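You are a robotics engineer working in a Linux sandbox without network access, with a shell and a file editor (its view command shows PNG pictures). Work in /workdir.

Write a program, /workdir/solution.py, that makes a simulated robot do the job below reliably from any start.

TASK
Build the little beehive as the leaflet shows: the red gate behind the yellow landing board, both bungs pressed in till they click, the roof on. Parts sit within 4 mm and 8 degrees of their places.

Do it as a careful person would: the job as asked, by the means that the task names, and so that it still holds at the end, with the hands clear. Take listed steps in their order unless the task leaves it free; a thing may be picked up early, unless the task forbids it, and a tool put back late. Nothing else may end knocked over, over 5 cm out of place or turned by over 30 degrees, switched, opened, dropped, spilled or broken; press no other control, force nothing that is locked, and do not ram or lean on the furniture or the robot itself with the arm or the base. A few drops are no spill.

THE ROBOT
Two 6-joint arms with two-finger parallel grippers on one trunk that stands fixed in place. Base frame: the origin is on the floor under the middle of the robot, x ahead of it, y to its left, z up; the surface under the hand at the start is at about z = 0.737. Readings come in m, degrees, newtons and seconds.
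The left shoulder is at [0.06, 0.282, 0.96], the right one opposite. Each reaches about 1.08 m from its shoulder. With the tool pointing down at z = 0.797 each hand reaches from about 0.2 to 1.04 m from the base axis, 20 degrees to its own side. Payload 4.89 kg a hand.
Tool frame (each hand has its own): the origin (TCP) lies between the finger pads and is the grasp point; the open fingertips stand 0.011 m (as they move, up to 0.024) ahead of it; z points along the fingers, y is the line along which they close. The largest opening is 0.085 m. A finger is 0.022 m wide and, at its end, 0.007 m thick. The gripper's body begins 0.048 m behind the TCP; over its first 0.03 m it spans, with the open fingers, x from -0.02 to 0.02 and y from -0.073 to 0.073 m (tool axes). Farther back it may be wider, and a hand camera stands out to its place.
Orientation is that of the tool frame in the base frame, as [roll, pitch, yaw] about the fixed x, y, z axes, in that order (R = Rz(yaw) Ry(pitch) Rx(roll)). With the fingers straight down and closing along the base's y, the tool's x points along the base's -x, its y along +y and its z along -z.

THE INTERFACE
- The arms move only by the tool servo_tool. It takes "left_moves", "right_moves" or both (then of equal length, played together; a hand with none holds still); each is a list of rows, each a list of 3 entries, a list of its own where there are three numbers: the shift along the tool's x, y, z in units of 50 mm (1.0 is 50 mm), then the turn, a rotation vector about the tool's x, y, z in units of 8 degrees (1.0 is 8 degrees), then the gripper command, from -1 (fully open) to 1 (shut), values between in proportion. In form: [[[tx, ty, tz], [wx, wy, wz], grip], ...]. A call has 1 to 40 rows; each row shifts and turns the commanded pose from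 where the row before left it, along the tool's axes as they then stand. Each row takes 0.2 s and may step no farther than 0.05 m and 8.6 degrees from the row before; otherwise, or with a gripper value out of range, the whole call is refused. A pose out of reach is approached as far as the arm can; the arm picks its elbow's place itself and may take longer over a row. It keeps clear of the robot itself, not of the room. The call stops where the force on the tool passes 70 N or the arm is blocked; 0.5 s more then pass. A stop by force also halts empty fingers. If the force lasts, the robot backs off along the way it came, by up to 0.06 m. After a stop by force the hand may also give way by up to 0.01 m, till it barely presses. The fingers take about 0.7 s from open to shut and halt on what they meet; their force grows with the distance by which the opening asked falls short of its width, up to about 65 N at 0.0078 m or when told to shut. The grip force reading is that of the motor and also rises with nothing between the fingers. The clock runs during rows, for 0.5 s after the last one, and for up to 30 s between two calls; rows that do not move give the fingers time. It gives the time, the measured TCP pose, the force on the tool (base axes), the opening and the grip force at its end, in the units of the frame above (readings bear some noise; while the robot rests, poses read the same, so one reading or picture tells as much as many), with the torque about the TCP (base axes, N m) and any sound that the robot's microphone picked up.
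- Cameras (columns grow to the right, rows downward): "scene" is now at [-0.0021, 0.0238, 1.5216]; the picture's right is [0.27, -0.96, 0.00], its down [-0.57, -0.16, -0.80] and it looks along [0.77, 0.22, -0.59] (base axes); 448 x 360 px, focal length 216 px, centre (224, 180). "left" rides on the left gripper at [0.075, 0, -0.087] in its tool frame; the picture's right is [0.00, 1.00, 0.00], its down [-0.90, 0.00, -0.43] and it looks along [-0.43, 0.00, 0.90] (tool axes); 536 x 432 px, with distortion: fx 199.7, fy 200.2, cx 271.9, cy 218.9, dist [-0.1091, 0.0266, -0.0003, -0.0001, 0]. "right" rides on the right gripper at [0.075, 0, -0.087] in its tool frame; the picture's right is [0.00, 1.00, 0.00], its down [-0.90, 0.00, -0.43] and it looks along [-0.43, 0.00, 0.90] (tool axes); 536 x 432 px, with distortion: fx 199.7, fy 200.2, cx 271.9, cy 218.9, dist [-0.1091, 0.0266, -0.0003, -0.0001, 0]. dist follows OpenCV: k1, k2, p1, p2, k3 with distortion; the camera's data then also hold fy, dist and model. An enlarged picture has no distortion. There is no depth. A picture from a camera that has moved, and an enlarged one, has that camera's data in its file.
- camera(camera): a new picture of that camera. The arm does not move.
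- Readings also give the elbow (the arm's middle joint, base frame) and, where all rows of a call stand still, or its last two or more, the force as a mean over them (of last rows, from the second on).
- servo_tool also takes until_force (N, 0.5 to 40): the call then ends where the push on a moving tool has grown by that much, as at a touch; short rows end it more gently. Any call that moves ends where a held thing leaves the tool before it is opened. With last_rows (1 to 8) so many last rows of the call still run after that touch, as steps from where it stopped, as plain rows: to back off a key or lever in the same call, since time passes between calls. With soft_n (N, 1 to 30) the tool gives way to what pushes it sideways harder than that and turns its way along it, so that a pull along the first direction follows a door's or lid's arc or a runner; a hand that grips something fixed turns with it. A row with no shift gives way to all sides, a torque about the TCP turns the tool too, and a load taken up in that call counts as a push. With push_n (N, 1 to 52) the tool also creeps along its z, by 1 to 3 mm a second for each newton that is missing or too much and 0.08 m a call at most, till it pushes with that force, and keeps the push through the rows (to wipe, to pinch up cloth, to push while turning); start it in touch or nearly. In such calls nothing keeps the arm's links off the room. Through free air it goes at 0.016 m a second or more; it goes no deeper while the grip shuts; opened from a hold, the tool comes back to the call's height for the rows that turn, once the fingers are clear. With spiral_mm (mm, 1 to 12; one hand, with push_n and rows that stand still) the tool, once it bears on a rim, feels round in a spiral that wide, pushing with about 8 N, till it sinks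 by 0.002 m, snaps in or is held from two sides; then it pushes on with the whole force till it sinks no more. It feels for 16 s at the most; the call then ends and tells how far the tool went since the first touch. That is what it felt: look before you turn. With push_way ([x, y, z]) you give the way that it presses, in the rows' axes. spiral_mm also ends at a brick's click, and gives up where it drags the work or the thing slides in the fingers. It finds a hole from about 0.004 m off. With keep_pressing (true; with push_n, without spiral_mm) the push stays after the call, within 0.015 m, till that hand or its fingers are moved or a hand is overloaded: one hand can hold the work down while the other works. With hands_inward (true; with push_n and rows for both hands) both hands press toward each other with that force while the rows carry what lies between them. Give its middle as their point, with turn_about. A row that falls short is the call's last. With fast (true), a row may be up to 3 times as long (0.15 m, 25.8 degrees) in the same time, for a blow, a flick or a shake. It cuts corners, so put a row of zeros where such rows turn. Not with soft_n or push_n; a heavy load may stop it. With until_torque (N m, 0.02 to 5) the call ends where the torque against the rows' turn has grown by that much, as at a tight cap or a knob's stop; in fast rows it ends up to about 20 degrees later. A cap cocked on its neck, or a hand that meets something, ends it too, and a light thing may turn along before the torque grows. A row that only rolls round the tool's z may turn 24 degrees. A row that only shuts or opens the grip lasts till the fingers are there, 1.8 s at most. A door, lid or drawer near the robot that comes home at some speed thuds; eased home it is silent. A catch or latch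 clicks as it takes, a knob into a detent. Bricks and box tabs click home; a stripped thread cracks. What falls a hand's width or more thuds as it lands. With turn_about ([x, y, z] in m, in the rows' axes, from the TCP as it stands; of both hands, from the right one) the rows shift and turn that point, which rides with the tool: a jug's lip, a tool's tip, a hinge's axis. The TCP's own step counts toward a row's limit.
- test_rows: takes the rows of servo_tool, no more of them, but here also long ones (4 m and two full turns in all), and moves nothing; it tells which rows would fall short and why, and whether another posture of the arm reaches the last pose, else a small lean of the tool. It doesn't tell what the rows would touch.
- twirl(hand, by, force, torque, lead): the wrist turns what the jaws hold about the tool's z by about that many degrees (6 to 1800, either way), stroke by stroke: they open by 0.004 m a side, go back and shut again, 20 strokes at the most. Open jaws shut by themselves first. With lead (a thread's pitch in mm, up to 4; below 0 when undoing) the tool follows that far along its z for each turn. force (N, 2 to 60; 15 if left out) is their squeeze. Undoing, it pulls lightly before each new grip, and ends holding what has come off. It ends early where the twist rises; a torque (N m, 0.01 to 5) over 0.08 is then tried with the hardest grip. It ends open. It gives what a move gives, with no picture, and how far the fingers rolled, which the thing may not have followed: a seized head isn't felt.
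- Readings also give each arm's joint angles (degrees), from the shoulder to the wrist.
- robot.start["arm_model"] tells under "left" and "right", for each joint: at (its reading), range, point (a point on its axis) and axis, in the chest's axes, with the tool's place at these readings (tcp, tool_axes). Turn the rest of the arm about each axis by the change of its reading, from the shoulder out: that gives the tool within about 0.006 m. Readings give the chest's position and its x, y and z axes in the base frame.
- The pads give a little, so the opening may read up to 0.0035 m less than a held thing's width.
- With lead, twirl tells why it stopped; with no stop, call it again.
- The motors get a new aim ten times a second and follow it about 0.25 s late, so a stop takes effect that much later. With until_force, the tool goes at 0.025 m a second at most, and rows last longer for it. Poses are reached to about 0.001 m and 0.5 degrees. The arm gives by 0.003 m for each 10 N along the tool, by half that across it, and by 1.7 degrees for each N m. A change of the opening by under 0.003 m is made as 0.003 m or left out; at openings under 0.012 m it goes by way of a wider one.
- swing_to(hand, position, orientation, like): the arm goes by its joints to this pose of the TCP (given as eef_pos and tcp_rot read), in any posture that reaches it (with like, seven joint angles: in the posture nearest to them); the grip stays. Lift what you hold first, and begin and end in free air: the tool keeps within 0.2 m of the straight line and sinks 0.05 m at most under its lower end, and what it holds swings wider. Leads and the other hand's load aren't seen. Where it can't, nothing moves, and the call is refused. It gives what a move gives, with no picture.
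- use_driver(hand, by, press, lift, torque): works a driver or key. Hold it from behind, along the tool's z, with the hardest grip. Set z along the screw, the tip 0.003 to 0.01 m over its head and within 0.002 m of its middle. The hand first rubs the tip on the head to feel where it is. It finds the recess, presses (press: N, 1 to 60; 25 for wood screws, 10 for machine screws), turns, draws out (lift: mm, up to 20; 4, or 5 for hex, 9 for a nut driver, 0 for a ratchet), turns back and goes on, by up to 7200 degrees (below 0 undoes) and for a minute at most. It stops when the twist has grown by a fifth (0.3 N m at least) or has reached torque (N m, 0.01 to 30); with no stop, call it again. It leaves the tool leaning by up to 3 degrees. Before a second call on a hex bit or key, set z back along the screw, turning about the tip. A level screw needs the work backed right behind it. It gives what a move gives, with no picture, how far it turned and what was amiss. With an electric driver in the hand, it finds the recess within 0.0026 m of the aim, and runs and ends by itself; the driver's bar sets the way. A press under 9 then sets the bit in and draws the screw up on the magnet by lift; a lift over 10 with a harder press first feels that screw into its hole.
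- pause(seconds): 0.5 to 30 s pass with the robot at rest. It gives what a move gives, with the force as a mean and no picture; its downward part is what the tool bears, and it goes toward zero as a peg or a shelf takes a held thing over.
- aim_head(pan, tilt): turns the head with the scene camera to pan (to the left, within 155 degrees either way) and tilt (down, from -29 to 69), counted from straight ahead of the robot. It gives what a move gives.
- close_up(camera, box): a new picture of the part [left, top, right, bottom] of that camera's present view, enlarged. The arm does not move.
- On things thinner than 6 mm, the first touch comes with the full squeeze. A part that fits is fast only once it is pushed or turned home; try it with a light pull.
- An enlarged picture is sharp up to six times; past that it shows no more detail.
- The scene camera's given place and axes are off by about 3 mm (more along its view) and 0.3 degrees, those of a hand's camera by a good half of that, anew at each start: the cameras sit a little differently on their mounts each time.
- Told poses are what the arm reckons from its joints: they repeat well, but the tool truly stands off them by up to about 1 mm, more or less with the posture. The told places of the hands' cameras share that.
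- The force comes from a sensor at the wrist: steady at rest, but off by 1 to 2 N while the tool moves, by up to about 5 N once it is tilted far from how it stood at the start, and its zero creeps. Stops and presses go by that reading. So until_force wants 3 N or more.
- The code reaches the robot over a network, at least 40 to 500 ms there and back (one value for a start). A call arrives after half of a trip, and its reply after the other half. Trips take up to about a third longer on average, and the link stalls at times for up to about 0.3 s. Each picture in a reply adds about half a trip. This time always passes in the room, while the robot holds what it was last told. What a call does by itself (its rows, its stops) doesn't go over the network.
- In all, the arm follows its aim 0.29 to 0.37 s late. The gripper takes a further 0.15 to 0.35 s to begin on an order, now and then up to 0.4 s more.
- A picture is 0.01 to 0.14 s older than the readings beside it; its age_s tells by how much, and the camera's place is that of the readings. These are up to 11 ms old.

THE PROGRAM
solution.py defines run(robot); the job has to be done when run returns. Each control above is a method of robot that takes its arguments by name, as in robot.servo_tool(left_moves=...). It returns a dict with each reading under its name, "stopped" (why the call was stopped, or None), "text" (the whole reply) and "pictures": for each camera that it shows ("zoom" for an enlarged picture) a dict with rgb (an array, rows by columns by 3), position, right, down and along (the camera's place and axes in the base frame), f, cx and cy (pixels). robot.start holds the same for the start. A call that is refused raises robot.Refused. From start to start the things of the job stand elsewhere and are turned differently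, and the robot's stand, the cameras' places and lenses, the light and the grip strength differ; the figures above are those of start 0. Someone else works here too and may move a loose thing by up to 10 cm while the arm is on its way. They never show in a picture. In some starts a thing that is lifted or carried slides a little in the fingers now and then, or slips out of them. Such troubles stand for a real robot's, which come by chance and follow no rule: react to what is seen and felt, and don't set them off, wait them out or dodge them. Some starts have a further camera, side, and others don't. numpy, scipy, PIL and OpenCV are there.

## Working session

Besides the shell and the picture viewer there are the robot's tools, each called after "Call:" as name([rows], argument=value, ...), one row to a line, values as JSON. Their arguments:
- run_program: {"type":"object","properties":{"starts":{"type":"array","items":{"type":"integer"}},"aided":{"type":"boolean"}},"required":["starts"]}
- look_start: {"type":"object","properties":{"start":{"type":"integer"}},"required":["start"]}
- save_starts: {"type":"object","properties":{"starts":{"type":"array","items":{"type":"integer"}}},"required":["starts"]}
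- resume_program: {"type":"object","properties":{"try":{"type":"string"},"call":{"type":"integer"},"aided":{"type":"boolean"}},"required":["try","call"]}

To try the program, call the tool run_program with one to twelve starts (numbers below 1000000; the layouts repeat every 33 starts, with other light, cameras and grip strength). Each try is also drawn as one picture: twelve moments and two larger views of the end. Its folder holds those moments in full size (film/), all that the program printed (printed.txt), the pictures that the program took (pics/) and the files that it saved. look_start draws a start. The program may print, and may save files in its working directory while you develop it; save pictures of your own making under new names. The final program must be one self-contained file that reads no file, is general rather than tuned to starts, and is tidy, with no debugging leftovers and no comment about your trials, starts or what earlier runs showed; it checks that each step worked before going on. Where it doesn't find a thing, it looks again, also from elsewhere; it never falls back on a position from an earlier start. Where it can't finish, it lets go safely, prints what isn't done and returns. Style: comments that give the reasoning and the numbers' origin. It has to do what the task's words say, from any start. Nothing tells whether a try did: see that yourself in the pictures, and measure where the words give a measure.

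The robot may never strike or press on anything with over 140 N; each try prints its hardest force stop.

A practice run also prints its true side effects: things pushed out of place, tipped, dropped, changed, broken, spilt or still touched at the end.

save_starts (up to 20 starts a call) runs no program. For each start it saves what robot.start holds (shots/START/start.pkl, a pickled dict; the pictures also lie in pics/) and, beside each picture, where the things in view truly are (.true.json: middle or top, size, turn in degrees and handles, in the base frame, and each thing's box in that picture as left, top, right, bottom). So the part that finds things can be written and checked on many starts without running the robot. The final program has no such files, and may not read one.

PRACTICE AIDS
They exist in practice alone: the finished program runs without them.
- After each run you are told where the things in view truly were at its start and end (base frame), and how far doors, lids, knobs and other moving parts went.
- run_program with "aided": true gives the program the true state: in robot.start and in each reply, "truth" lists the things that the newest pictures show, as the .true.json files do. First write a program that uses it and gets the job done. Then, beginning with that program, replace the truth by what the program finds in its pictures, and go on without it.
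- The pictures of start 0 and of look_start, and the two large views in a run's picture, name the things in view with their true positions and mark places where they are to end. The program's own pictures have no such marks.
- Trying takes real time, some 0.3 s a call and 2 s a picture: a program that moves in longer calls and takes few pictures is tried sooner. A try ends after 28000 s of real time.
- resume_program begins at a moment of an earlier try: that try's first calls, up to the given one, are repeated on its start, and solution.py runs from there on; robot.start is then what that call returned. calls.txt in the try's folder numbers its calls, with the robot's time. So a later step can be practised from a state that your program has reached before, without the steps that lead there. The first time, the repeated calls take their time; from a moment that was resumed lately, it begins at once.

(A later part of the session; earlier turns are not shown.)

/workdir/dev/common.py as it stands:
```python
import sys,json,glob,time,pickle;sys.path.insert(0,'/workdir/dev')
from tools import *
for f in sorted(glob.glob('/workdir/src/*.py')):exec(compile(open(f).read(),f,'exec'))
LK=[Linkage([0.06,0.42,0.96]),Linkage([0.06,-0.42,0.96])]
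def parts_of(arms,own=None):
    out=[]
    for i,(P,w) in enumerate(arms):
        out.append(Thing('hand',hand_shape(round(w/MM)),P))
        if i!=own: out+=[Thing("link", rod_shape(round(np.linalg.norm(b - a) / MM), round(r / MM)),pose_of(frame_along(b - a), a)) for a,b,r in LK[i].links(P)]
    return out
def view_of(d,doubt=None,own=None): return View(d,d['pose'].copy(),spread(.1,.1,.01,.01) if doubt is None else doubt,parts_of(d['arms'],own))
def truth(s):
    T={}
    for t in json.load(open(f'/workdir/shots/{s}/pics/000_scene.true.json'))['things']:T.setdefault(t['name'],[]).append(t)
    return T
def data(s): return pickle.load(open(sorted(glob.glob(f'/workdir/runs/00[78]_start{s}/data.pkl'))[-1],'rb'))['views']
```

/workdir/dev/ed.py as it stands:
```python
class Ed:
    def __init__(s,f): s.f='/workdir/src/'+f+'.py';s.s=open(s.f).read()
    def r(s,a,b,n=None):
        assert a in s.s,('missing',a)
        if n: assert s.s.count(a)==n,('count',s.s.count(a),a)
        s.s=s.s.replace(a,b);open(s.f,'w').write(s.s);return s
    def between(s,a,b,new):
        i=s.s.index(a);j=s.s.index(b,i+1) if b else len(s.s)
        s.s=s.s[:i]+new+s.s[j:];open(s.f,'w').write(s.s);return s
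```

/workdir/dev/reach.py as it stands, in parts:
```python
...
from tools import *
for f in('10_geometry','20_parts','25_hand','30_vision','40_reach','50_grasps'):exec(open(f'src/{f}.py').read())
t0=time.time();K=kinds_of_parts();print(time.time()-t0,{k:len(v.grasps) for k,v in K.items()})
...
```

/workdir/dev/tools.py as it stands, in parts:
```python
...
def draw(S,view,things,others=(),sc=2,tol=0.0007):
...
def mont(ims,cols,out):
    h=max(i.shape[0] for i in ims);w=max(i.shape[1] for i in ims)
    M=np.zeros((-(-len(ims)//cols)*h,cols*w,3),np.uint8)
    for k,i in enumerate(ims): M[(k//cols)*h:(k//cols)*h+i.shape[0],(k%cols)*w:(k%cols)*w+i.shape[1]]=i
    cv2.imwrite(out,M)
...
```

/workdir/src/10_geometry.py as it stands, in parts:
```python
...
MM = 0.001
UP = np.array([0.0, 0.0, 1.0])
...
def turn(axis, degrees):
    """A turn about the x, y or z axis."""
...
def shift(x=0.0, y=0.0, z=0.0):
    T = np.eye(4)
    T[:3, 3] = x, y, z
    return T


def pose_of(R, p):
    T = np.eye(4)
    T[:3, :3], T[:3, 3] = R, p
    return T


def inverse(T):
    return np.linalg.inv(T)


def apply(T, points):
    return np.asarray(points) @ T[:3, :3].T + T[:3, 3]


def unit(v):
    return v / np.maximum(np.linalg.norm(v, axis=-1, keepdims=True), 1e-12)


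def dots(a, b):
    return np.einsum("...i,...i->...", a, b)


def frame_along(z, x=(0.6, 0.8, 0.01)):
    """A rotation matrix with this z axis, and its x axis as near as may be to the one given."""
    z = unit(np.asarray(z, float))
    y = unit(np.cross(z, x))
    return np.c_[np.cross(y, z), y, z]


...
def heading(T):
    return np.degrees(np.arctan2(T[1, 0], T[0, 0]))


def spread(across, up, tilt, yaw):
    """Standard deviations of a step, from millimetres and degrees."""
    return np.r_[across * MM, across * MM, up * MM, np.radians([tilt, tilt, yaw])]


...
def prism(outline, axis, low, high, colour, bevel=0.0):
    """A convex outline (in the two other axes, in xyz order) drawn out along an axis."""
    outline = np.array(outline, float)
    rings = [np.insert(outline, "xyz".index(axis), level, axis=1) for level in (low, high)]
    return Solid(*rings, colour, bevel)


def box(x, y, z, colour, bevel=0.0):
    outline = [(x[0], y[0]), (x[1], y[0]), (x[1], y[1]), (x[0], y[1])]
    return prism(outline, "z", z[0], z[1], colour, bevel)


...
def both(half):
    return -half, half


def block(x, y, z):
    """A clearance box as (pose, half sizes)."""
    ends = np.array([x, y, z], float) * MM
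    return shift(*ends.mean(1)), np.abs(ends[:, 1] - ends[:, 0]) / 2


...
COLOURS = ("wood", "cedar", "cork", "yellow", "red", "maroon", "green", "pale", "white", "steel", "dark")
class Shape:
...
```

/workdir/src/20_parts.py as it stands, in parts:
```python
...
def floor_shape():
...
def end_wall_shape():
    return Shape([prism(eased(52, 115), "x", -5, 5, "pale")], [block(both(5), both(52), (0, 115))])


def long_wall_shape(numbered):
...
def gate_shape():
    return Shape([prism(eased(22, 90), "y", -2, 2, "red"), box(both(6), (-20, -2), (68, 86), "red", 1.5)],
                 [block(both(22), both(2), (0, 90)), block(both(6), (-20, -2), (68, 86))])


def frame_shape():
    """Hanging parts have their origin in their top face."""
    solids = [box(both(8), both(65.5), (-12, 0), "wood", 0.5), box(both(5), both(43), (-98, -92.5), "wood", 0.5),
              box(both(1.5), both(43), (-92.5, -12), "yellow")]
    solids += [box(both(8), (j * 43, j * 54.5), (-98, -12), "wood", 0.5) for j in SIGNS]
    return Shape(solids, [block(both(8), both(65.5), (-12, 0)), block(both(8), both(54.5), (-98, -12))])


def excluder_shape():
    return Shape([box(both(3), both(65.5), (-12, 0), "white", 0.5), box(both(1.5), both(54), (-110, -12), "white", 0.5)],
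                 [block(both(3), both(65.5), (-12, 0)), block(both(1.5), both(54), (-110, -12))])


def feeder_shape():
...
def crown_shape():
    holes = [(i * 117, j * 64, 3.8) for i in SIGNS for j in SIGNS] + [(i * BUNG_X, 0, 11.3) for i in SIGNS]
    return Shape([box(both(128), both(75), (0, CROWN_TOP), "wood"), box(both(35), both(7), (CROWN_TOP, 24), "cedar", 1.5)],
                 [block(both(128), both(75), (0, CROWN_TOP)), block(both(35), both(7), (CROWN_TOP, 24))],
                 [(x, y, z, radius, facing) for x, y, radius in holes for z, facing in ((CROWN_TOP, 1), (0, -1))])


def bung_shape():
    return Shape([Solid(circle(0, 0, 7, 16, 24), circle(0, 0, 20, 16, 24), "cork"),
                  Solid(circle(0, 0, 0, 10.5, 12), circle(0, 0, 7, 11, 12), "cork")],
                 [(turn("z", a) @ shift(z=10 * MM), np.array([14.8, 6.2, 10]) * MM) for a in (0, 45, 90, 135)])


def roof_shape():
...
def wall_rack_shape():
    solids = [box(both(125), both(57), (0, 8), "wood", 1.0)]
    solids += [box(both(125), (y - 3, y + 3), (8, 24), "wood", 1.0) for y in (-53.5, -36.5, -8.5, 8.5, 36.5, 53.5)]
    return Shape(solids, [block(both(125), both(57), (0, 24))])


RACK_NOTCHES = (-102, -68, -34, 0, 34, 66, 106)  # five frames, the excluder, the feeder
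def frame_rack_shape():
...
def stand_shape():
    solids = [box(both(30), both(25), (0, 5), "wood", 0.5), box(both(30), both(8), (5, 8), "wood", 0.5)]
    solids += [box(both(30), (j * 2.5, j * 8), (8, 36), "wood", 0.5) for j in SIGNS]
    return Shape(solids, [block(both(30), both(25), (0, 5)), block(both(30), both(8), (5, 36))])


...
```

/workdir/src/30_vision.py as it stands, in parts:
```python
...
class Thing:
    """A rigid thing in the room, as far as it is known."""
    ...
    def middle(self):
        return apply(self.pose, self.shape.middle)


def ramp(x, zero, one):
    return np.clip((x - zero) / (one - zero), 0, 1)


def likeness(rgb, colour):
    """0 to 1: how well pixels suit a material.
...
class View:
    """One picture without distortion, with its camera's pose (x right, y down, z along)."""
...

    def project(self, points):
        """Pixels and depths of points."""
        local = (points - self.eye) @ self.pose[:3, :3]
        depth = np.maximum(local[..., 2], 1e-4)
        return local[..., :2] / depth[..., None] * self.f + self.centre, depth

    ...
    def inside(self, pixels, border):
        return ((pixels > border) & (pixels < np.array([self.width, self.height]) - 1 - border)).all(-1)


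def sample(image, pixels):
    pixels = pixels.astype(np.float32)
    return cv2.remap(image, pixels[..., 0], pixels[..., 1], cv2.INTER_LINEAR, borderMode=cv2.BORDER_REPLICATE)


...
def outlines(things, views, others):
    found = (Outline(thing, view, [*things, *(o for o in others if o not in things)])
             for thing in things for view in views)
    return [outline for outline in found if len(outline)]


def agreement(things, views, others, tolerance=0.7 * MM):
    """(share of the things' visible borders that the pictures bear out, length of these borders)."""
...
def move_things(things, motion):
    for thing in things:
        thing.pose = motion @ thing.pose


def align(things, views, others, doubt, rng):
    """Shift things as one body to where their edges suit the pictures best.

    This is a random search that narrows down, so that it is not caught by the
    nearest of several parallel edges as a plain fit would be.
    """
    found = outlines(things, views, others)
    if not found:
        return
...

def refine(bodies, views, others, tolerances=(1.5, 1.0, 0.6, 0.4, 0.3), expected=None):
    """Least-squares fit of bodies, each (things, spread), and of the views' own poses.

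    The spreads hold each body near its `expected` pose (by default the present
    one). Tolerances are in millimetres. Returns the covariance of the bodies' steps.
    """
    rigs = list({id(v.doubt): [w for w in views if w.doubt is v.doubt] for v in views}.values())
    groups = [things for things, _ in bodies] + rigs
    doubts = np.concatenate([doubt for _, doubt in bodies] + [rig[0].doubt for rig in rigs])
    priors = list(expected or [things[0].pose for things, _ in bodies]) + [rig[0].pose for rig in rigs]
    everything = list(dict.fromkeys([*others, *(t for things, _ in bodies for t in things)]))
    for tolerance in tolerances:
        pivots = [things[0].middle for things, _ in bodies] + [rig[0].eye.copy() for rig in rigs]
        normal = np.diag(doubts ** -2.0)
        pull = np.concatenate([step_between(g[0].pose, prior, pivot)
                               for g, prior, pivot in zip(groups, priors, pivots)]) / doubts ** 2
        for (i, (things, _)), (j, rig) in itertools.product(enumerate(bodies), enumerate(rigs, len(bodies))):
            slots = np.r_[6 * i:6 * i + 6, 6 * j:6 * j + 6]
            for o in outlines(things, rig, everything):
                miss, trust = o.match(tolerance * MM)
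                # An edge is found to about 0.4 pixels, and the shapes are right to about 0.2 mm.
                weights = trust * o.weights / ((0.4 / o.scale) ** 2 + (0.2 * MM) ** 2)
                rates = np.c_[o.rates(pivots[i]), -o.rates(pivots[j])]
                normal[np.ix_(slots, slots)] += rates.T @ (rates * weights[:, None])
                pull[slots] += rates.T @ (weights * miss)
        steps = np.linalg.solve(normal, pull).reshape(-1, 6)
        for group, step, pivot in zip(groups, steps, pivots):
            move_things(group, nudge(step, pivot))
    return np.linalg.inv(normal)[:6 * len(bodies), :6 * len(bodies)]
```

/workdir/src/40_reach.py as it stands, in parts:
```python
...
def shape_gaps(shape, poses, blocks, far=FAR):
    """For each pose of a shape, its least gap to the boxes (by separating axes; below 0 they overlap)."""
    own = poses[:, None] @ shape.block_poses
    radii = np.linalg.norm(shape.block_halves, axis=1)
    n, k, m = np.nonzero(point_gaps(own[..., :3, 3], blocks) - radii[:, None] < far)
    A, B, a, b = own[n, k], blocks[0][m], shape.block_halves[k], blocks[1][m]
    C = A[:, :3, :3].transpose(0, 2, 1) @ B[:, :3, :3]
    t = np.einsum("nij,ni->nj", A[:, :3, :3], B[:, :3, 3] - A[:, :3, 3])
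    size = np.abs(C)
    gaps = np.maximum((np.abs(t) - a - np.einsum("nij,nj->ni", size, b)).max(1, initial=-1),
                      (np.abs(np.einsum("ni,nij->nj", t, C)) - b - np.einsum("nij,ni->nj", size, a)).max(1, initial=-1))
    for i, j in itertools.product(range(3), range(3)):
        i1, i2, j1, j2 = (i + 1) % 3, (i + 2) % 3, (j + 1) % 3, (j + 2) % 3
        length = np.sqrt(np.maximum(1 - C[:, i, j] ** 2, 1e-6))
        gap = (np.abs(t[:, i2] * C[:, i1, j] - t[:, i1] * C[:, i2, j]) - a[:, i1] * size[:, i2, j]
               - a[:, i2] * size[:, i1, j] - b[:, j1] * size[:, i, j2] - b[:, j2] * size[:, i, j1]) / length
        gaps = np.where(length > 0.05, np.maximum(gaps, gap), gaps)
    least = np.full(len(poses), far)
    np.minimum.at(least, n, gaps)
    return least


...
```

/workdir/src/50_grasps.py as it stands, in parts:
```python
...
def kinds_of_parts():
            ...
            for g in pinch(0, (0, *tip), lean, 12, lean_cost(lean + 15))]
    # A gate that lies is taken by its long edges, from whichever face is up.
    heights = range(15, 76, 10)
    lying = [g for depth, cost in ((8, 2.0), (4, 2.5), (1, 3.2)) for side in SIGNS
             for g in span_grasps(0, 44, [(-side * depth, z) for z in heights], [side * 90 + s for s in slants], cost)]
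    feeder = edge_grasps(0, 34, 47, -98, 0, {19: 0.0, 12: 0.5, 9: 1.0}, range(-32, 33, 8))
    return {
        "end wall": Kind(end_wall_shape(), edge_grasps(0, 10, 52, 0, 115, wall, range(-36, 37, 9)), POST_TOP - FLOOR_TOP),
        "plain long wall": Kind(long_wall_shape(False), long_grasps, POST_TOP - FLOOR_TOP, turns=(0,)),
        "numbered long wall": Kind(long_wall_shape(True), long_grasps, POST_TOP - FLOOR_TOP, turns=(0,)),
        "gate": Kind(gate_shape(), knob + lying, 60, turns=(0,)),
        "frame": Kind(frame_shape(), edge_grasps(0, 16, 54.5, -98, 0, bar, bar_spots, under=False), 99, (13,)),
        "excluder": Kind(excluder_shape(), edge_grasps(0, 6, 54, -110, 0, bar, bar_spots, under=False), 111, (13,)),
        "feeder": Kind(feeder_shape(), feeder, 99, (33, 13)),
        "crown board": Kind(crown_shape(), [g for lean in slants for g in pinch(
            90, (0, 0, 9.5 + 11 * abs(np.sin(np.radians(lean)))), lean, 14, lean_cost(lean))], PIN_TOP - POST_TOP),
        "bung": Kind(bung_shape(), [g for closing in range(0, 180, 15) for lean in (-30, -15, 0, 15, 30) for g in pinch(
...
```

View /workdir/tmp/m.png

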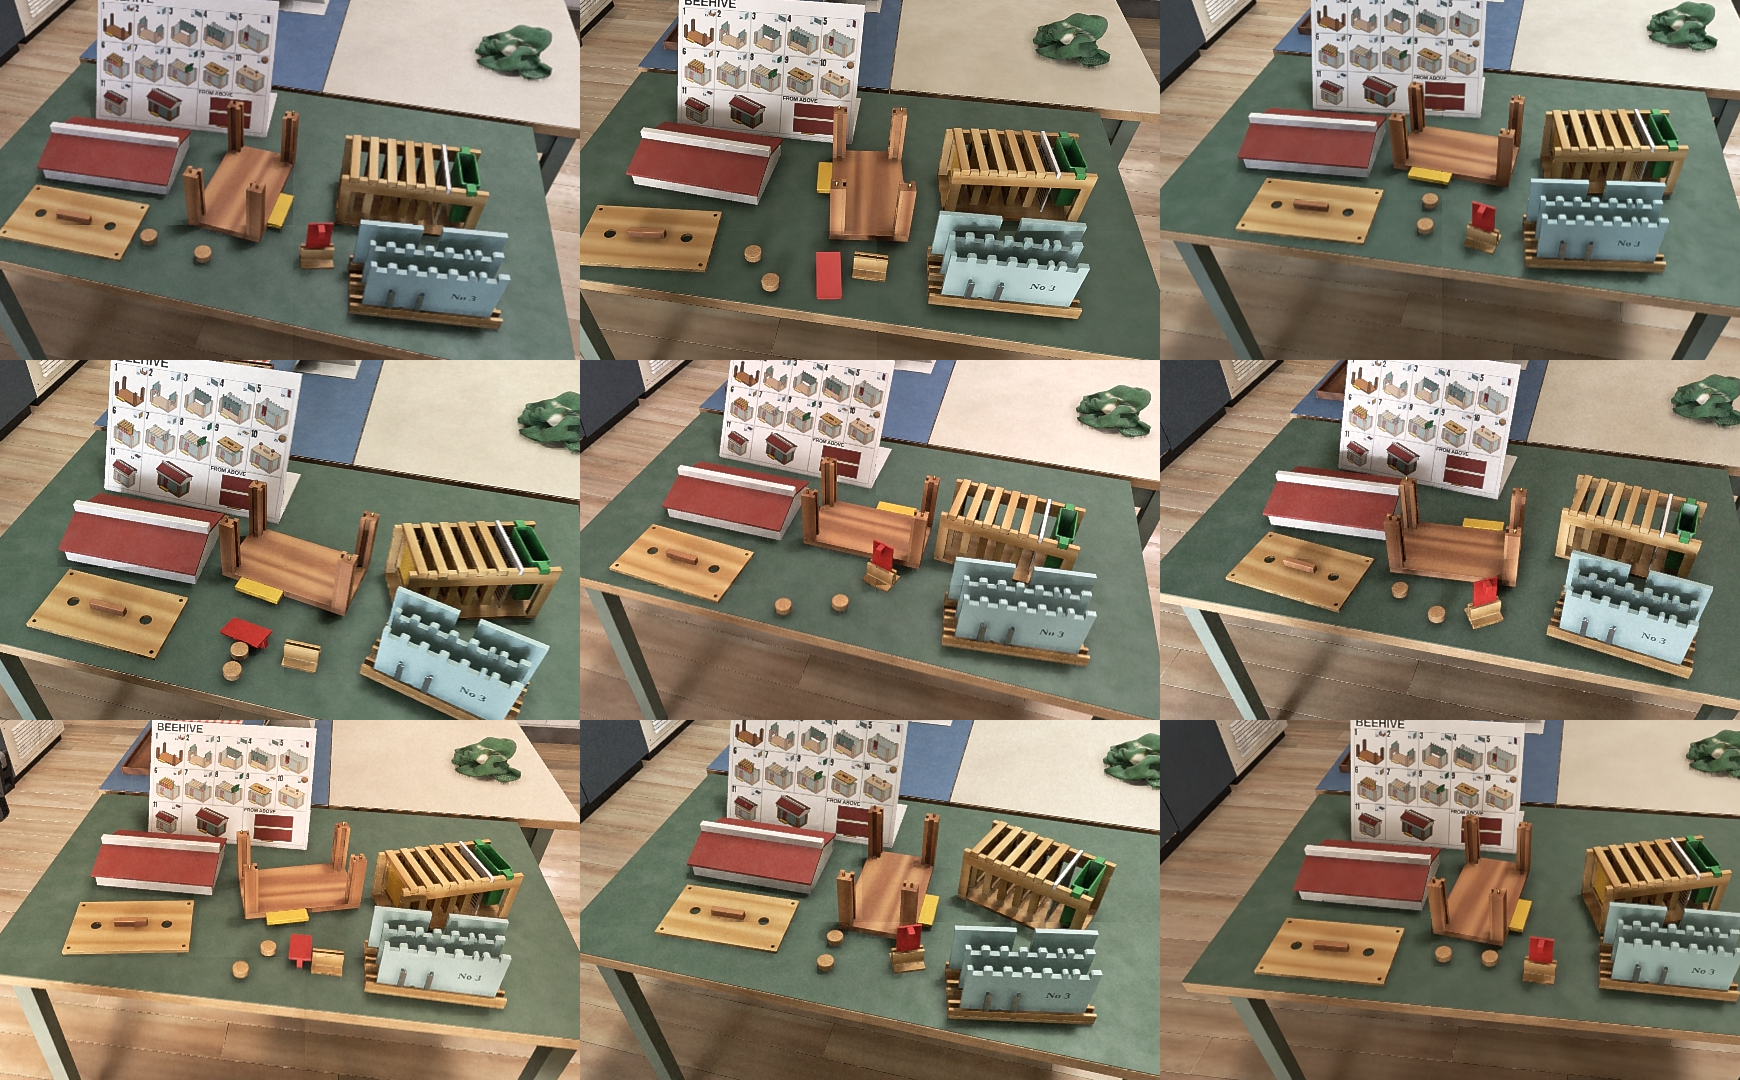

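```bash
cd /workdir && python3 - <<'E'
import sys;sys.path.insert(0,'/workdir/dev')
from ed import Ed
Ed('10_geometry').between('    def hides(self',None,'''    def entries(self, eye, points):
        """For each point and solid: after what share of the way from the eye (own frame) the solid is met."""
        at_eye = self.planes[:, :3] @ eye + self.planes[:, 3]
        rate = (points - eye) @ self.planes[:, :3].T
        crossing = -at_eye / np.where(np.abs(rate) < 1e-12, 1e-12, rate)
        enter = np.maximum.reduceat(np.where(rate < 0, crossing, 0.0), self.first_planes, axis=1)
        leave = np.minimum.reduceat(np.where(rate < 0, np.inf, crossing), self.first_planes, axis=1)
        return np.where(np.maximum(enter, 0) < leave, enter, np.inf)

    def hides(self, eye, points):
        """Which of the points (own frame) lie behind this shape, seen from the eye."""
        hidden = np.zeros(len(points), bool)
        near = np.linalg.norm(np.cross(unit(points - eye), self.middle - eye), axis=1) < self.radius
        if near.any():
            hidden[near] = (self.entries(eye, points[near]) < 1).any(1)
        return hidden

    @functools.cached_property
    def rests(self):
        """The turns in which the shape can lie on a level top: one for each large face of its hull."""
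        hull = ConvexHull(self.corners)
        a, b, c = self.corners[hull.simplices].transpose(1, 0, 2)
        normals, which = np.unique(hull.equations[:, :3].round(2), axis=0, return_inverse=True)
        areas = np.bincount(which.ravel(), np.linalg.norm(np.cross(b - a, c - a), axis=1))
        return np.array([frame_along(-n).T for n in normals[areas > 0.2 * areas.max()]])
''').r('from scipy.spatial.transform','from scipy.spatial import ConvexHull\nfrom scipy.spatial.transform')
Ed('20_parts').r('def place(x=0.0','''def leaflet_shape():
    """An A3 card that leans back by 30 degrees on a foot."""
    card = prism([(0, 0), (2, 0), (157, 262), (155, 262)], "x", -211, 211, "white")
    return Shape([card], [(shift(0, 81 * MM, 131 * MM) @ turn("x", -30.6), np.array([216, 10, 160]) * MM),
                          block(both(216), (0, 170), (0, 5))])


def place(x=0.0''')
E
cat > src/35_search.py <<'E'


# ----------------------------------------------------------------------------
# Searching: things are found anywhere on the table by their colours and edges
# ----------------------------------------------------------------------------

class Table:
    CELL = 5 * MM

    def __init__(self, view, height):
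        """The top is the largest patch of the colour that is commonest in front of the robot."""
        self.height = height
        x, y = np.meshgrid(np.arange(0.2, 1.5, self.CELL), np.arange(-0.9, 1.1, self.CELL))
        pixels = view.project(np.stack([x, y, np.full_like(x, height)], -1))[0]
        level = np.log(sample(cv2.GaussianBlur(view.rgb, (0, 0), 1), pixels) + 6)
        tint = level[..., [0, 2]] - level[..., [1]]
        ahead = tint[(np.abs(x - 0.75) < 0.25) & (np.abs(y - 0.1) < 0.5)]
        likes = np.linalg.norm(ahead[::37, None] - ahead[::11], axis=2) < 0.05
        same = (np.linalg.norm(tint - ahead[::37][likes.sum(1).argmax()], axis=2) < 0.1) & view.inside(pixels, 0)
        labels = ndimage.label(ndimage.binary_opening(same, iterations=2))[0]
        top = labels == 1 + np.bincount(labels.ravel(), minlength=2)[1:].argmax()
        middle, size, yaw = cv2.minAreaRect(np.float32(np.c_[x[top], y[top]] / MM))
        self.thing = Thing("table", Shape([box(both(size[0] / 2), both(size[1] / 2), (-30, 0), "dark")],
                                          [block(both(size[0] / 2 + 5), both(size[1] / 2 + 5), (-90, 0))]),
                           shift(z=height) @ place(*middle, 0, yaw))

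    def margins(self, points):
        """How far points lie inside the top's edges."""
        return (self.thing.shape.high - np.abs(apply(inverse(self.thing.pose), points)))[..., :2].min(-1)

    def scatter(self, count, rng):
        return apply(self.thing.pose, rng.uniform(-1, 1, (count, 3)) * self.thing.shape.high)


class Evidence:
    """Maps of one view for the search: where each colour is, and where edges run in each direction."""

    WAYS = 12
    UNKNOWN = 0.35  # the worth of a pixel that something else explains, or that is out of view

    def __init__(self, view, others):
        self.view, self.maps = view, {}
        self.taken = np.zeros(view.rgb.shape[:2], bool)
        for thing in others:
            for colour in {solid.colour for solid in thing.shape.solids}:
                suits = True if thing.name == "leaflet" else view.colour_map(colour) > 0.3
                self.taken |= self._cover(thing, colour) & suits
        for part in view.robot_parts:
            self.taken |= self._cover(part, part.shape.solids[0].colour)

    def _cover(self, thing, colour):
        mask = np.zeros(self.taken.shape, np.uint8)
        for solid in thing.shape.solids:
            pixels, depth = self.view.project(apply(thing.pose, solid.corners))
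            if solid.colour == colour and depth.min() > 5 * MM:
                cv2.fillConvexPoly(mask, cv2.convexHull(np.rint(pixels).astype(np.int32)), 1)
        return cv2.dilate(mask, np.ones((3, 3))) > 0

    @functools.cached_property
    def edges(self):
        dy, dx = np.gradient(self.view.tones, axis=(0, 1))
        xx, xy, yy = (cv2.GaussianBlur(dots(a, b), (0, 0), 0.7) for a, b in ((dx, dx), (dx, dy), (dy, dy)))
        maps = []
        for angle in np.arange(self.WAYS) * np.pi / self.WAYS:
            c, s = np.float32([np.cos(angle), np.sin(angle)])
            lengthwise = c * c * xx + 2 * c * s * xy + s * s * yy
            clean = np.maximum(xx + yy - 10 * lengthwise, 0)  # nothing is left of edges over 18 degrees off
            maps.append(clean / (clean + 0.35 ** 2))
        return maps

    def layers(self, blur):
        """(colour maps, edge maps, pixels in a cell), blurred by so many pixels and with a border."""
        cell = max(1, int(blur / 1.5))
        size = (self.view.width // cell, self.view.height // cell)
        reach = np.ones((1 + 2 * int(0.8 * blur),) * 2)

        def soften(image, width, border):
            small = cv2.resize(image[:size[1] * cell, :size[0] * cell], size, interpolation=cv2.INTER_AREA)
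            return np.pad(cv2.GaussianBlur(small, (0, 0), width / cell), 1, constant_values=border)

        if blur not in self.maps:
            self.maps[blur] = (
                np.array([soften(np.where(self.taken, self.UNKNOWN, self.view.colour_map(colour)), 0.7 * blur, self.UNKNOWN)
                          for colour in COLOURS]),
                np.array([soften(cv2.dilate(edges, reach), 0.6 * blur, self.UNKNOWN) for edges in self.edges]), cell)
        return self.maps[blur]


class Looks:
    """What things that stand together show from each direction: points on their faces and on their edges."""

    COUNT = 64
    _turns = np.arange(300) * np.pi * (3 - np.sqrt(5))  # the golden angle spreads directions evenly
    _heights = np.linspace(-0.997, 0.997, 300)
    DIRECTIONS = np.c_[np.sqrt(1 - _heights ** 2) * np.cos(_turns), np.sqrt(1 - _heights ** 2) * np.sin(_turns), _heights]

    def __init__(self, things, rng):
        back = inverse(things[0].pose)
        self.things = [Thing(t.name, t.shape, back @ t.pose) for t in things]
        corners = np.vstack([t.corners for t in self.things])
        self.corners = corners[ConvexHull(corners).vertices]
        self.middle = (corners.min(0) + corners.max(0)) / 2
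        self.radius = np.linalg.norm(corners - self.middle, axis=1).max()
        self.rng = rng
        # Per direction and sample: a face point, its colour, an edge point, and a point 1 mm along that edge.
        self.samples = np.full((len(self.DIRECTIONS), self.COUNT, 10), np.nan, np.float32)

    def _learn(self, direction):
        eye = self.middle + 0.8 * self.DIRECTIONS[direction]
        view = View({"rgb": np.zeros((32, 32, 3)), "f": 10, "cx": 16, "cy": 16},
                    pose_of(frame_along(self.middle - eye), eye), None)
        faces, colours = face_points(self.things, eye, (), self.rng)
        found = outlines(self.things, [view], ())
        points = np.vstack([o.points for o in found])
        ahead = points + MM * np.vstack([o.thing.shape.tangents[o.index] @ o.thing.pose[:3, :3].T for o in found])
        shares = np.cumsum(np.concatenate([o.weights * np.sqrt(o.lengths) for o in found]))
        picks = np.searchsorted(shares, (np.arange(self.COUNT) + 0.5) / self.COUNT * shares[-1])
        self.samples[direction] = np.c_[np.resize(np.c_[faces, colours], (self.COUNT, 4)), points[picks], ahead[picks]]

    def scores(self, turns, middles, evidence, tolerance):
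        """0 to 1 for each guess: how well one view suits it."""
        view = evidence.view
        to_eye = np.einsum("ni,nij->nj", view.eye - middles, turns)
        directions = (to_eye @ self.DIRECTIONS.T).argmax(1)
        for direction in np.unique(directions):
            if np.isnan(self.samples[direction, 0, 0]):
                self._learn(direction)
        blur = tolerance * view.f / np.median(np.linalg.norm(to_eye, axis=1))
        colours, edges, cell = evidence.layers(1.5 ** round(np.log(np.clip(blur, 1, 25)) / np.log(1.5)))
        axes = np.float32(turns.transpose(0, 2, 1) @ view.pose[:3, :3])
        origins = np.float32((middles - turns @ self.middle - view.eye) @ view.pose[:3, :3])[:, None]

        def project(points):
            local = points @ axes + origins
            return local[..., :2] / np.maximum(local[..., 2:], 0.01) * np.float32(view.f)

        def read(maps, layer, pixels):
            column, row = (np.clip((pixels[..., i] + (view.centre[i] + 0.5)) / cell + 1, 0, maps.shape[2 - i] - 1).astype(int)
                           for i in (0, 1))
            return maps[layer.astype(int) % len(maps), row, column].mean(1)

        samples = self.samples[directions]
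        on_edges = project(samples[..., 4:7])
        run = project(samples[..., 7:]) - on_edges
        ways = np.rint(np.arctan2(run[..., 1], run[..., 0]) * evidence.WAYS / np.pi)
        return read(colours, samples[..., 3], project(samples[..., :3])) * (0.1 + 0.9 * read(edges, ways, on_edges))


def face_points(things, eye, others, rng, rays=900):
    """Points that the eye sees of the things' faces, with the numbers of their colours."""
    corners = np.vstack([t.corners for t in things])
    middle = (corners.min(0) + corners.max(0)) / 2
    axes = frame_along(middle - eye)
    local = (corners - eye) @ axes
    flat = local[:, :2] / np.maximum(local[:, 2:], 0.03)
    aims = eye + np.c_[rng.uniform(flat.min(0), flat.max(0), (rays, 2)), np.ones(rays)] @ axes.T
    entries = np.hstack([t.shape.entries(apply(inverse(t.pose), eye), apply(inverse(t.pose), aims)) for t in things])
    colours = np.array([COLOURS.index(solid.colour) for t in things for solid in t.shape.solids])[entries.argmin(1)]
    seen = np.isfinite(entries.min(1))
    points = eye + (aims - eye) * np.where(seen, entries.min(1), 1)[:, None]
    for other in others:
        if other not in things:
            back = inverse(other.pose)
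            seen &= ~other.shape.hides(apply(back, eye), apply(back, points))
    return points[seen], colours[seen]


def colour_share(things, views, others):
    """The share of the things' visible faces that has their colour in the pictures."""
    suits = []
    for view in views:
        points, colours = face_points(things, view.eye, [*others, *view.robot_parts], np.random.default_rng(0))
        pixels = view.project(points)[0]
        for colour in np.unique(colours):
            column, row = np.rint(pixels[(colours == colour) & view.inside(pixels, 0)]).astype(int).T
            suits += list(likeness(view.rgb[row, column], COLOURS[colour]))
    return np.mean(suits) if suits else 0.0


def guesses(things, views, others, table, rng, fallen):
    """The likeliest poses of things that stand on the table as one body, or lie on it any way up if fallen.

    Thousands of random guesses are scored; the best breed nearby ones, while
    the maps that they are scored on get sharper.
    """
    looks = Looks(things, rng)
    evidence = [Evidence(view, others) for view in views]
    rise = looks.middle[2] - looks.corners[:, 2].min()
    middles = table.scatter(200000, rng) + UP * (15 * MM if fallen else rise)
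    wanted = {solid.colour for thing in things for solid in thing.shape.solids}
    promise = np.full(len(middles), 1e-9)
    for each in evidence:
        colour = np.max([each.view.colour_map(c) for c in wanted], axis=0) * ~each.taken
        pixels, depth = each.view.project(middles)
        seen = each.view.inside(pixels, 0)
        if seen.any():
            width = 1 + 2 * int(0.25 * looks.radius * each.view.f / np.median(depth[seen]))
            promise[seen] += cv2.blur(colour, (width, width))[tuple(pixels[seen, ::-1].astype(int).T)] ** 2
    count = 8000
    middles = middles[rng.choice(len(middles), count, p=promise / promise.sum())]
    turns = Rotation.from_rotvec(rng.uniform(0, 2 * np.pi, (count, 1)) * UP).as_matrix()
    if fallen:
        turns = turns @ rng.choice(things[0].shape.rests, count)
        turns[::2] = Rotation.from_quat(rng.normal(size=(count // 2, 4))).as_matrix()  # it may lean on something
    tilting = np.array([fallen, fallen, 1.0])
    for tolerance in np.geomspace(min(0.12 * looks.radius, 12 * MM), 1.5 * MM, 8 if fallen else 6):
        middles[:, 2] = table.height - (turns[:, 2] @ (looks.corners - looks.middle).T).min(1)
        scores = sum(looks.scores(turns, middles, each, tolerance) for each in evidence) * (table.margins(middles) > 0)
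        order = np.argsort(-scores)[:3000]
        turns, middles = turns[order], middles[order]
        # One guess is kept for each neighbourhood, so that a wrong favourite cannot crowd out the rest.
        marks = np.c_[middles, turns.reshape(-1, 9) * looks.radius / 2]
        kept, left = [], np.arange(len(marks))
        while len(left) and len(kept) < 100:
            kept.append(left[0])
            left = left[np.linalg.norm(marks[left] - marks[left[0]], axis=1) > max(2.5 * tolerance, 10 * MM)]
        best = [pose_of(R, p - R @ looks.middle) for R, p in zip(turns[kept], middles[kept])]
        parents = np.repeat(kept, np.linspace(60, 15, len(kept)).astype(int))
        steps = rng.normal(size=(len(parents), 6)) * 1.3 * tolerance * (np.diff(parents, prepend=-1) != 0)[:, None]
        turns = Rotation.from_rotvec(steps[:, 3:] * tilting * 1.5 / looks.radius).as_matrix() @ turns[parents]
        middles = middles[parents] + steps[:, :3]
    return best


def search(things, views, others, table, rng, fallen=False, tries=4):
    """Put things where they suit the views best. Returns how well that is (0 to 1)."""
    others = [other for other in others if other not in things]
    doubt = spread(3, 2, 4, 4) if fallen else spread(3, 0.05, 0.02, 2)
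    results = []
    for pose in guesses(things, views, others, table, rng, fallen)[:tries]:
        put(things, pose)
        align(things, views, others, doubt, rng)
        refine([(things, doubt)], views, others, (2.0, 1.2, 0.8), fixed_views=True)
        results.append((agreement(things, views, others)[0] * colour_share(things, views, others), things[0].pose))
    SEARCHLOG.append([round(r[0], 2) for r in results])
    quality, pose = max(results, key=lambda result: result[0])
    put(things, pose)
    return quality
SEARCHLOG=[]
E
python3 - <<'E'
import sys;sys.path.insert(0,'/workdir/dev')
from ed import Ed
e=Ed('30_vision')
e.r('''        return apply(self.pose, self.shape.middle)
''','''        return apply(self.pose, self.shape.middle)

    @property
    def corners(self):
        return apply(self.pose, self.shape.corners)
''')
e.r('''    def project(self, points):''','''    def colour_map(self, colour):
        if colour not in self.maps:
            self.maps[colour] = likeness(self.rgb, colour)
        return self.maps[colour]

    def project(self, points):''')
e.r('''def align(things''','''def put(things, pose):
    """Move things as one body so that the first has this pose."""
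    move_things(things, pose @ inverse(things[0].pose))


def align(things''')
e.r("expected=None):","expected=None, fixed_views=False):")
e.r("[rig[0].doubt for rig in rigs])","[rig[0].doubt * (1e-3 if fixed_views else 1) for rig in rigs])")
E
cat > dev/t_search.py <<'E'
exec(open('/workdir/dev/common.py').read())
rng=np.random.default_rng(0)
fr=frame_shape();ew=end_wall_shape();I=np.eye(4)
SH=dict(floor=floor_shape(),roof=roof_shape(),crown=crown_shape(),lw=long_wall_shape(False),nw=long_wall_shape(True),wr=wall_rack_shape(),frk=frame_rack_shape(),ex=excluder_shape(),fe=feeder_shape(),st=stand_shape(),g=gate_shape(),b=bung_shape(),lf=leaflet_shape())
ims=[]
for s in map(int,sys.argv[1:]):
    v=view_of(data(s)['over']);T=truth(s);t0=time.time();table=Table(v,0.74)
    G={'wall':[Thing('wrack',SH['wr'],I),Thing('lw',SH['lw'],place(0,0,8)),Thing('lw',SH['nw'],place(0,-45,8)),Thing('end',ew,place(-68,45,8,90)),Thing('end',ew,place(68,45,8,90))],
      'frames':[Thing('frack',SH['frk'],I)]+[Thing('f',sh,place(x,0,126)) for sh,x in zip([fr]*5+[SH['ex'],SH['fe']],RACK_NOTCHES)],
      'roof':[Thing('roof',SH['roof'],I)],'floor':[Thing('floor',SH['floor'],I)],'crown':[Thing('crown',SH['crown'],I)],'leaflet':[Thing('leaflet',SH['lf'],I)],
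      'stand':[Thing('stand',SH['st'],I)],'b1':[Thing('b',SH['b'],I)],'b2':[Thing('b',SH['b'],I)],'gate':[Thing('g',SH['g'],I)]}
    known=[];o=[]
    for n,g in G.items():
        q=search(g,[v],known,table,rng,fallen=n=='gate');known+=g
        o.append(f"{n}{heading(g[0].pose):.0f}:"+','.join(str(int(x*100)) for x in SEARCHLOG[-1]))
    print(s,f'{time.time()-t0:.0f}s',(table.thing.shape.high[:2]*2).round(2),' '.join(o))
    c=v.project(np.array([0.8,0.15,0.76]))[0].astype(int)
    ims.append(draw(globals(),v,known,sc=1)[max(0,c[1]-220):c[1]+150,max(0,c[0]-290):c[0]+290])
mont(ims,3,'/workdir/tmp/m.png')
E
python3 dev/t_search.py 0 1 2 3 5 7 9 10 14 15 17 19
```

```text
0 8s [0.7  1.21] wall-79:26,42,40,31 frames-91:75,41,73,28 roof-79:81,86,65,85 floor-88:73,43,28,61 crown-84:91,91,90,74 leaflet-82:86,87,80,48 stand112:56,54,55,56 b1-9:100,99,100,99 b2-75:91,91,89,89 gate-77:48,42,83,51
1 8s [1.26 0.69] wall-83:38,11,10,12 frames-86:62,25,62,32 roof94:54,86,54,84 floor176:65,37,43,47 crown-89:61,61,52,61 leaflet-86:60,60,34,75 stand173:34,10,53,35 b1-115:73,74,78,74 b2-126:70,70,73,75 gate5:84,78,53,62
2 8s [0.69 1.2 ] wall-81:33,30,11,25 frames-77:56,28,12,25 roof93:89,89,59,90 floor14:56,81,61,38 crown-78:84,84,84,83 leaflet-83:71,75,73,65 stand-84:93,93,93,94 b198:95,95,95,96 b2108:97,97,97,97 gate107:98,99,87,77
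3 9s [1.2  0.69] wall-102:36,73,16,24 frames-66:32,27,60,18 roof82:79,51,40,52 floor-95:66,79,60,43 crown83:80,80,80,80 leaflet-96:39,37,34,32 stand67:65,65,63,64 b1-147:90,92,91,92 b212:83,86,85,85 gate-128:85,82,55,65
5 8s [0.88 0.7 ] wall-85:34,26,30,23 frames-81:54,14,31,26 roof91:33,32,12,28 floor-95:65,46,47,40 crown-90:73,73,28,53 leaflet-96:40,34,41,31 stand-104:56,23,19,0 b152:80,82,77,82 b2102:73,76,74,75 gate-102:80,76,91,70
7 7s [1.19 0.69] wall-109:30,38,17,78 frames-75:21,26,20,13 roof88:90,89,51,89 floor-102:52,77,39,53 crown85:79,79,21,25 leaflet-96:75,49,46,39 stand-92:90,89,88,87 b195:88,90,89,86 b292:84,86,85,85 gate-24:85,56,70,65
9 7s [1.26 0.69] wall-86:33,13,37,21 frames-99:72,52,27,39 roof87:90,90,52,59 floor86:71,71,49,62 crown83:82,81,81,82 leaflet-96:68,68,66,68 stand-115:59,59,33,32 b136:86,86,86,86 b2-89:91,88,86,86 gate-177:88,85,92,62
10 7s [1.22 0.7 ] wall75:40,31,21,15 frames-105:71,50,41,21 roof86:69,70,52,59 floor-91:40,68,32,68 crown78:83,83,83,83 leaflet-100:56,91,40,52 stand118:51,52,51,31 b1-85:91,96,97,91 b2129:91,91,91,91 gate-70:92,72,63,65
14 7s [0.69 1.2 ] wall-84:79,30,20,33 frames-56:28,19,7,16 roof97:87,86,82,56 floor-67:81,63,61,32 crown-74:87,86,80,40 leaflet-85:54,55,59,50 stand-85:94,94,95,94 b1-84:96,95,95,94 b2122:95,94,95,93 gate-82:87,82,48,39
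15 7s [1.2 0.7] wall-83:83,36,36,21 frames63:23,25,32,14 roof-94:91,37,48,41 floor175:32,52,37,43 crown88:67,69,66,67 leaflet-93:72,72,72,60 stand70:32,42,10,34 b1176:81,79,71,62 b258:60,61,73,76 gate-74:33,80,51,51
17 8s [1.22 0.7 ] wall85:11,23,22,6 frames-75:38,15,15,10 roof85:86,86,53,48 floor168:66,55,65,50 crown85:77,77,68,76 leaflet-95:84,49,28,45 stand167:60,60,56,57 b132:92,92,95,95 b292:90,88,88,88 gate174:76,64,48,54
19 8s [0.69 1.26] wall-85:81,27,17,24 frames-50:26,50,50,19 roof-84:84,84,84,43 floor-79:81,81,47,70 crown101:67,66,66,65 leaflet-90:78,79,77,77 stand96:10,8,9,7 b122:78,78,79,77 b2-95:78,78,78,77 gate62:36,72,78,87
```

View /workdir/tmp/m.png

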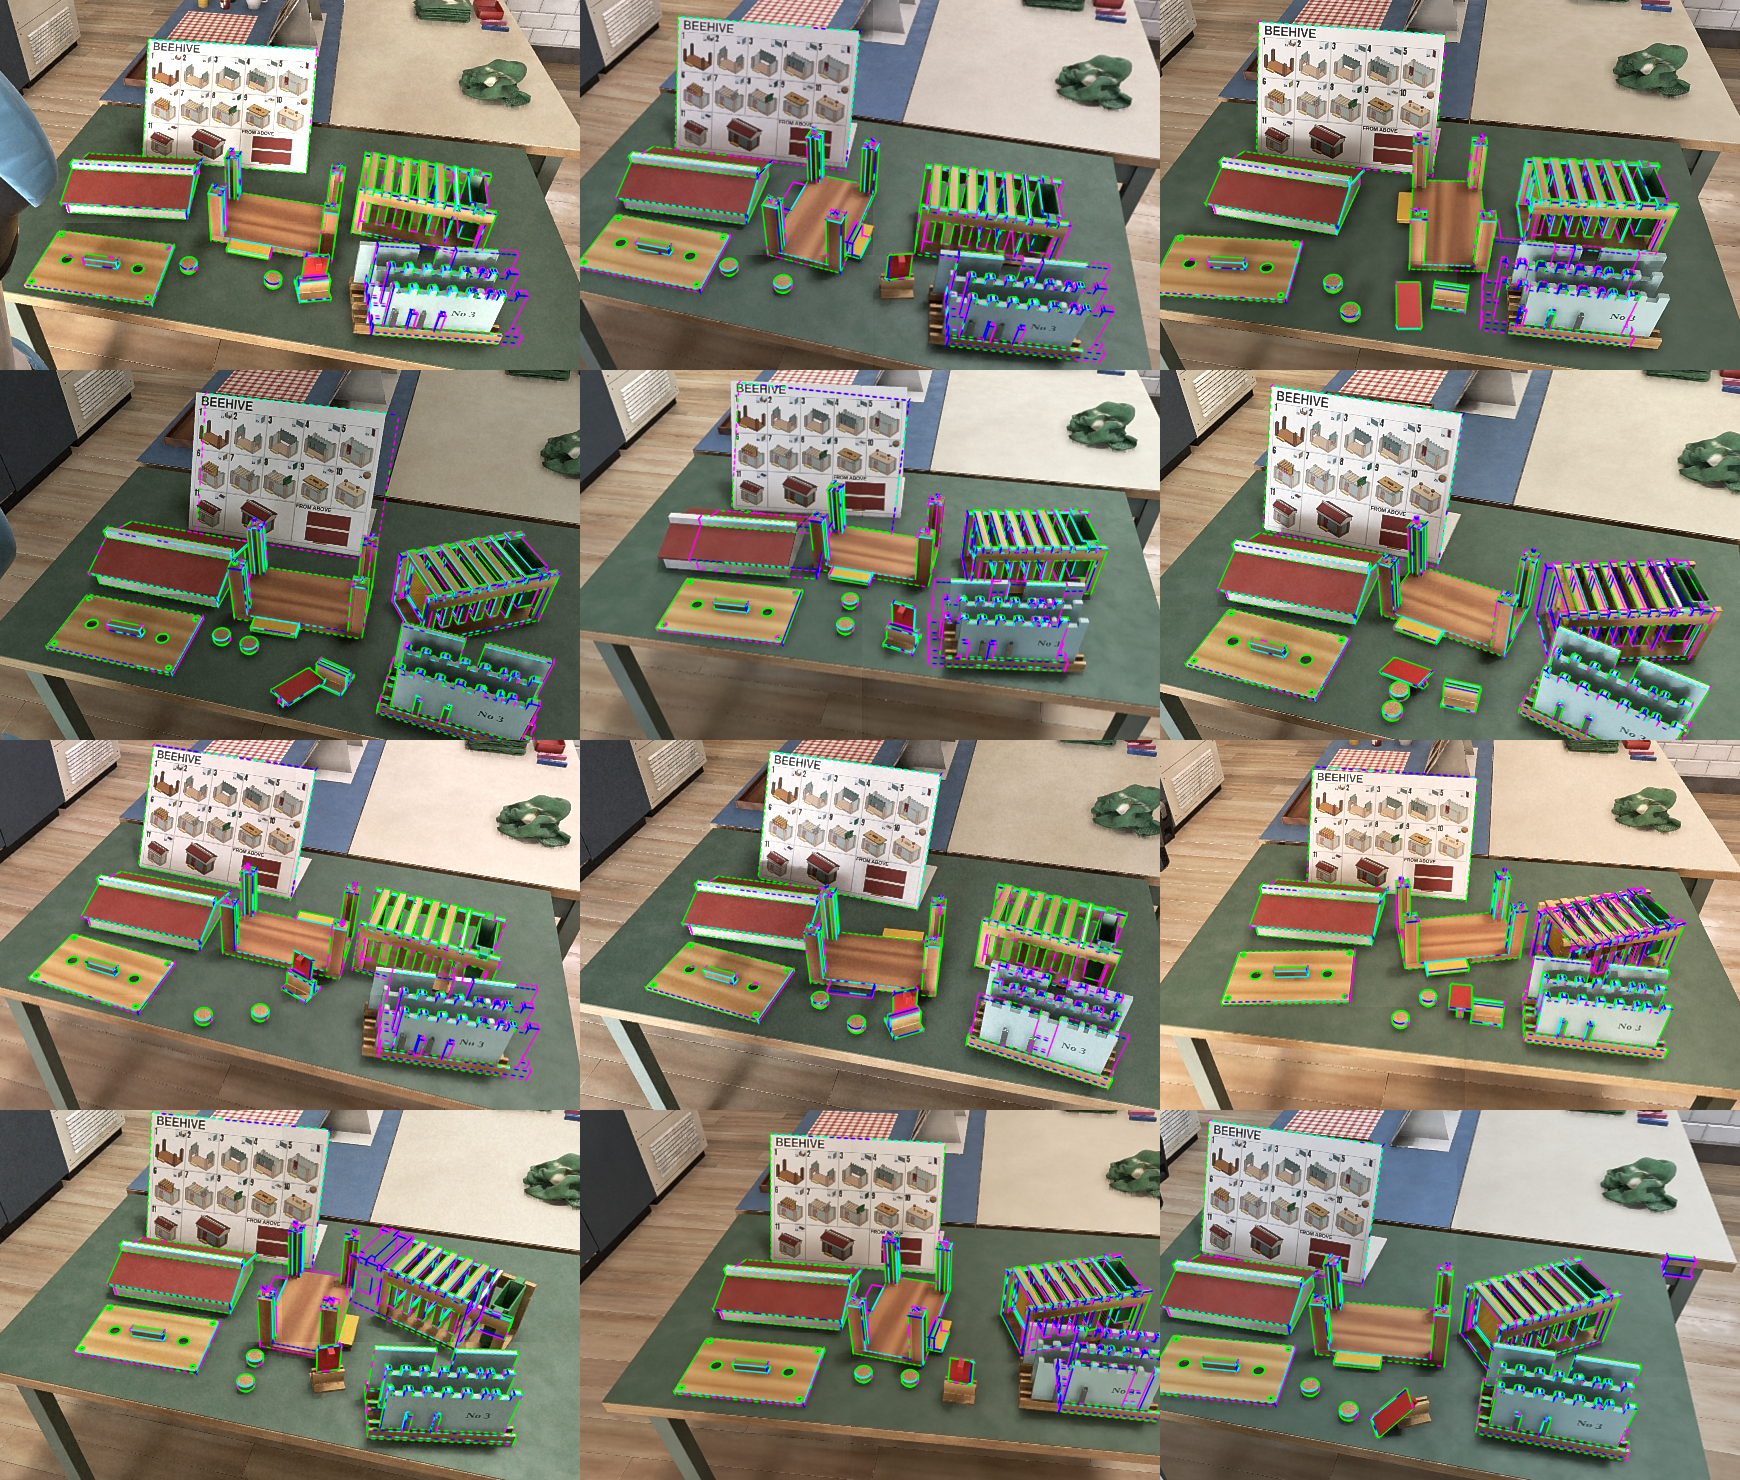

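```bash
cd /workdir && cat > dev/t_dbg.py <<'E'
src=open('/workdir/dev/t_search.py').read()
exec(src[:src.index('ims=[]')])
s=9;v=view_of(data(s)['over']);T=truth(s);table=Table(v,0.74)
g=[Thing('wrack',SH['wr'],I),Thing('lw',SH['lw'],place(0,0,8)),Thing('lw',SH['nw'],place(0,-45,8)),Thing('end',ew,place(-68,45,8,90)),Thing('end',ew,place(68,45,8,90))]
t=T['plain long wall'][0];put(g,shift(*t['centre'][:2],0.74)@turn('z',t['yaw']));d=spread(4,.05,.02,1);align(g,[v],[],d,rng);refine([(g,d)],[v],[],fixed_views=True)
P=g[0].pose;print(P[:3,3]*1000,agreement(g,[v],[]),colour_share(g,[v],[]))
L=Looks(g,rng);ev=Evidence(v,[])
Ps=np.array([P@shift(x*MM) for x in(-31,-20,-10,-5,-2,0,2,5,10,20,31)]+[P@turn('z',180)])
for tol in(12,6,3,1.5):print(tol,L.scores(Ps[:,:3,:3],Ps[:,:3,3]+Ps[:,:3,:3]@L.middle,ev,tol*MM))
for p in guesses(g,[v],[],table,rng,False)[:12]:print((inverse(P)@p)[:3,3]*1000,round(heading(inverse(P)@p)),L.scores(p[None,:3,:3],apply(p,L.middle)[None],ev,1.5*MM))
E
python3 dev/t_dbg.py
```

```text
[ 670.78 -138.58  739.9 ] (np.float64(0.7554657706992908), np.float64(2.7438095958049966)) 0.98397815
12 [0.58 0.63 0.69 0.74 0.75 0.76 0.75 0.74 0.69 0.65 0.61 0.66]
6 [0.45 0.42 0.47 0.59 0.66 0.66 0.62 0.53 0.41 0.41 0.46 0.46]
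3 [0.42 0.35 0.35 0.47 0.64 0.67 0.58 0.4  0.3  0.28 0.44 0.38]
1.5 [0.3  0.26 0.25 0.32 0.42 0.44 0.39 0.28 0.23 0.2  0.31 0.29]
[-1.45 -4.27  0.1 ] 1 [0.31]
[-0.25 -7.9   0.1 ] 6 [0.26]
[-23.85   5.94   0.09] -9 [0.26]
[-5.54  2.16  0.1 ] -177 [0.22]
[-24.05  -0.65   0.09] 1 [0.26]
[58.94  2.52  0.11] -180 [0.25]
[ 1.04 11.84  0.09] 1 [0.21]
[36.43 -2.02  0.11] -1 [0.24]
[-99.94 273.73  -0.02] 85 [0.19]
[-28.72  -6.02   0.09] -12 [0.21]
[40.06  3.93  0.11] -176 [0.2]
[ 3.15 28.34  0.09] -6 [0.21]
```

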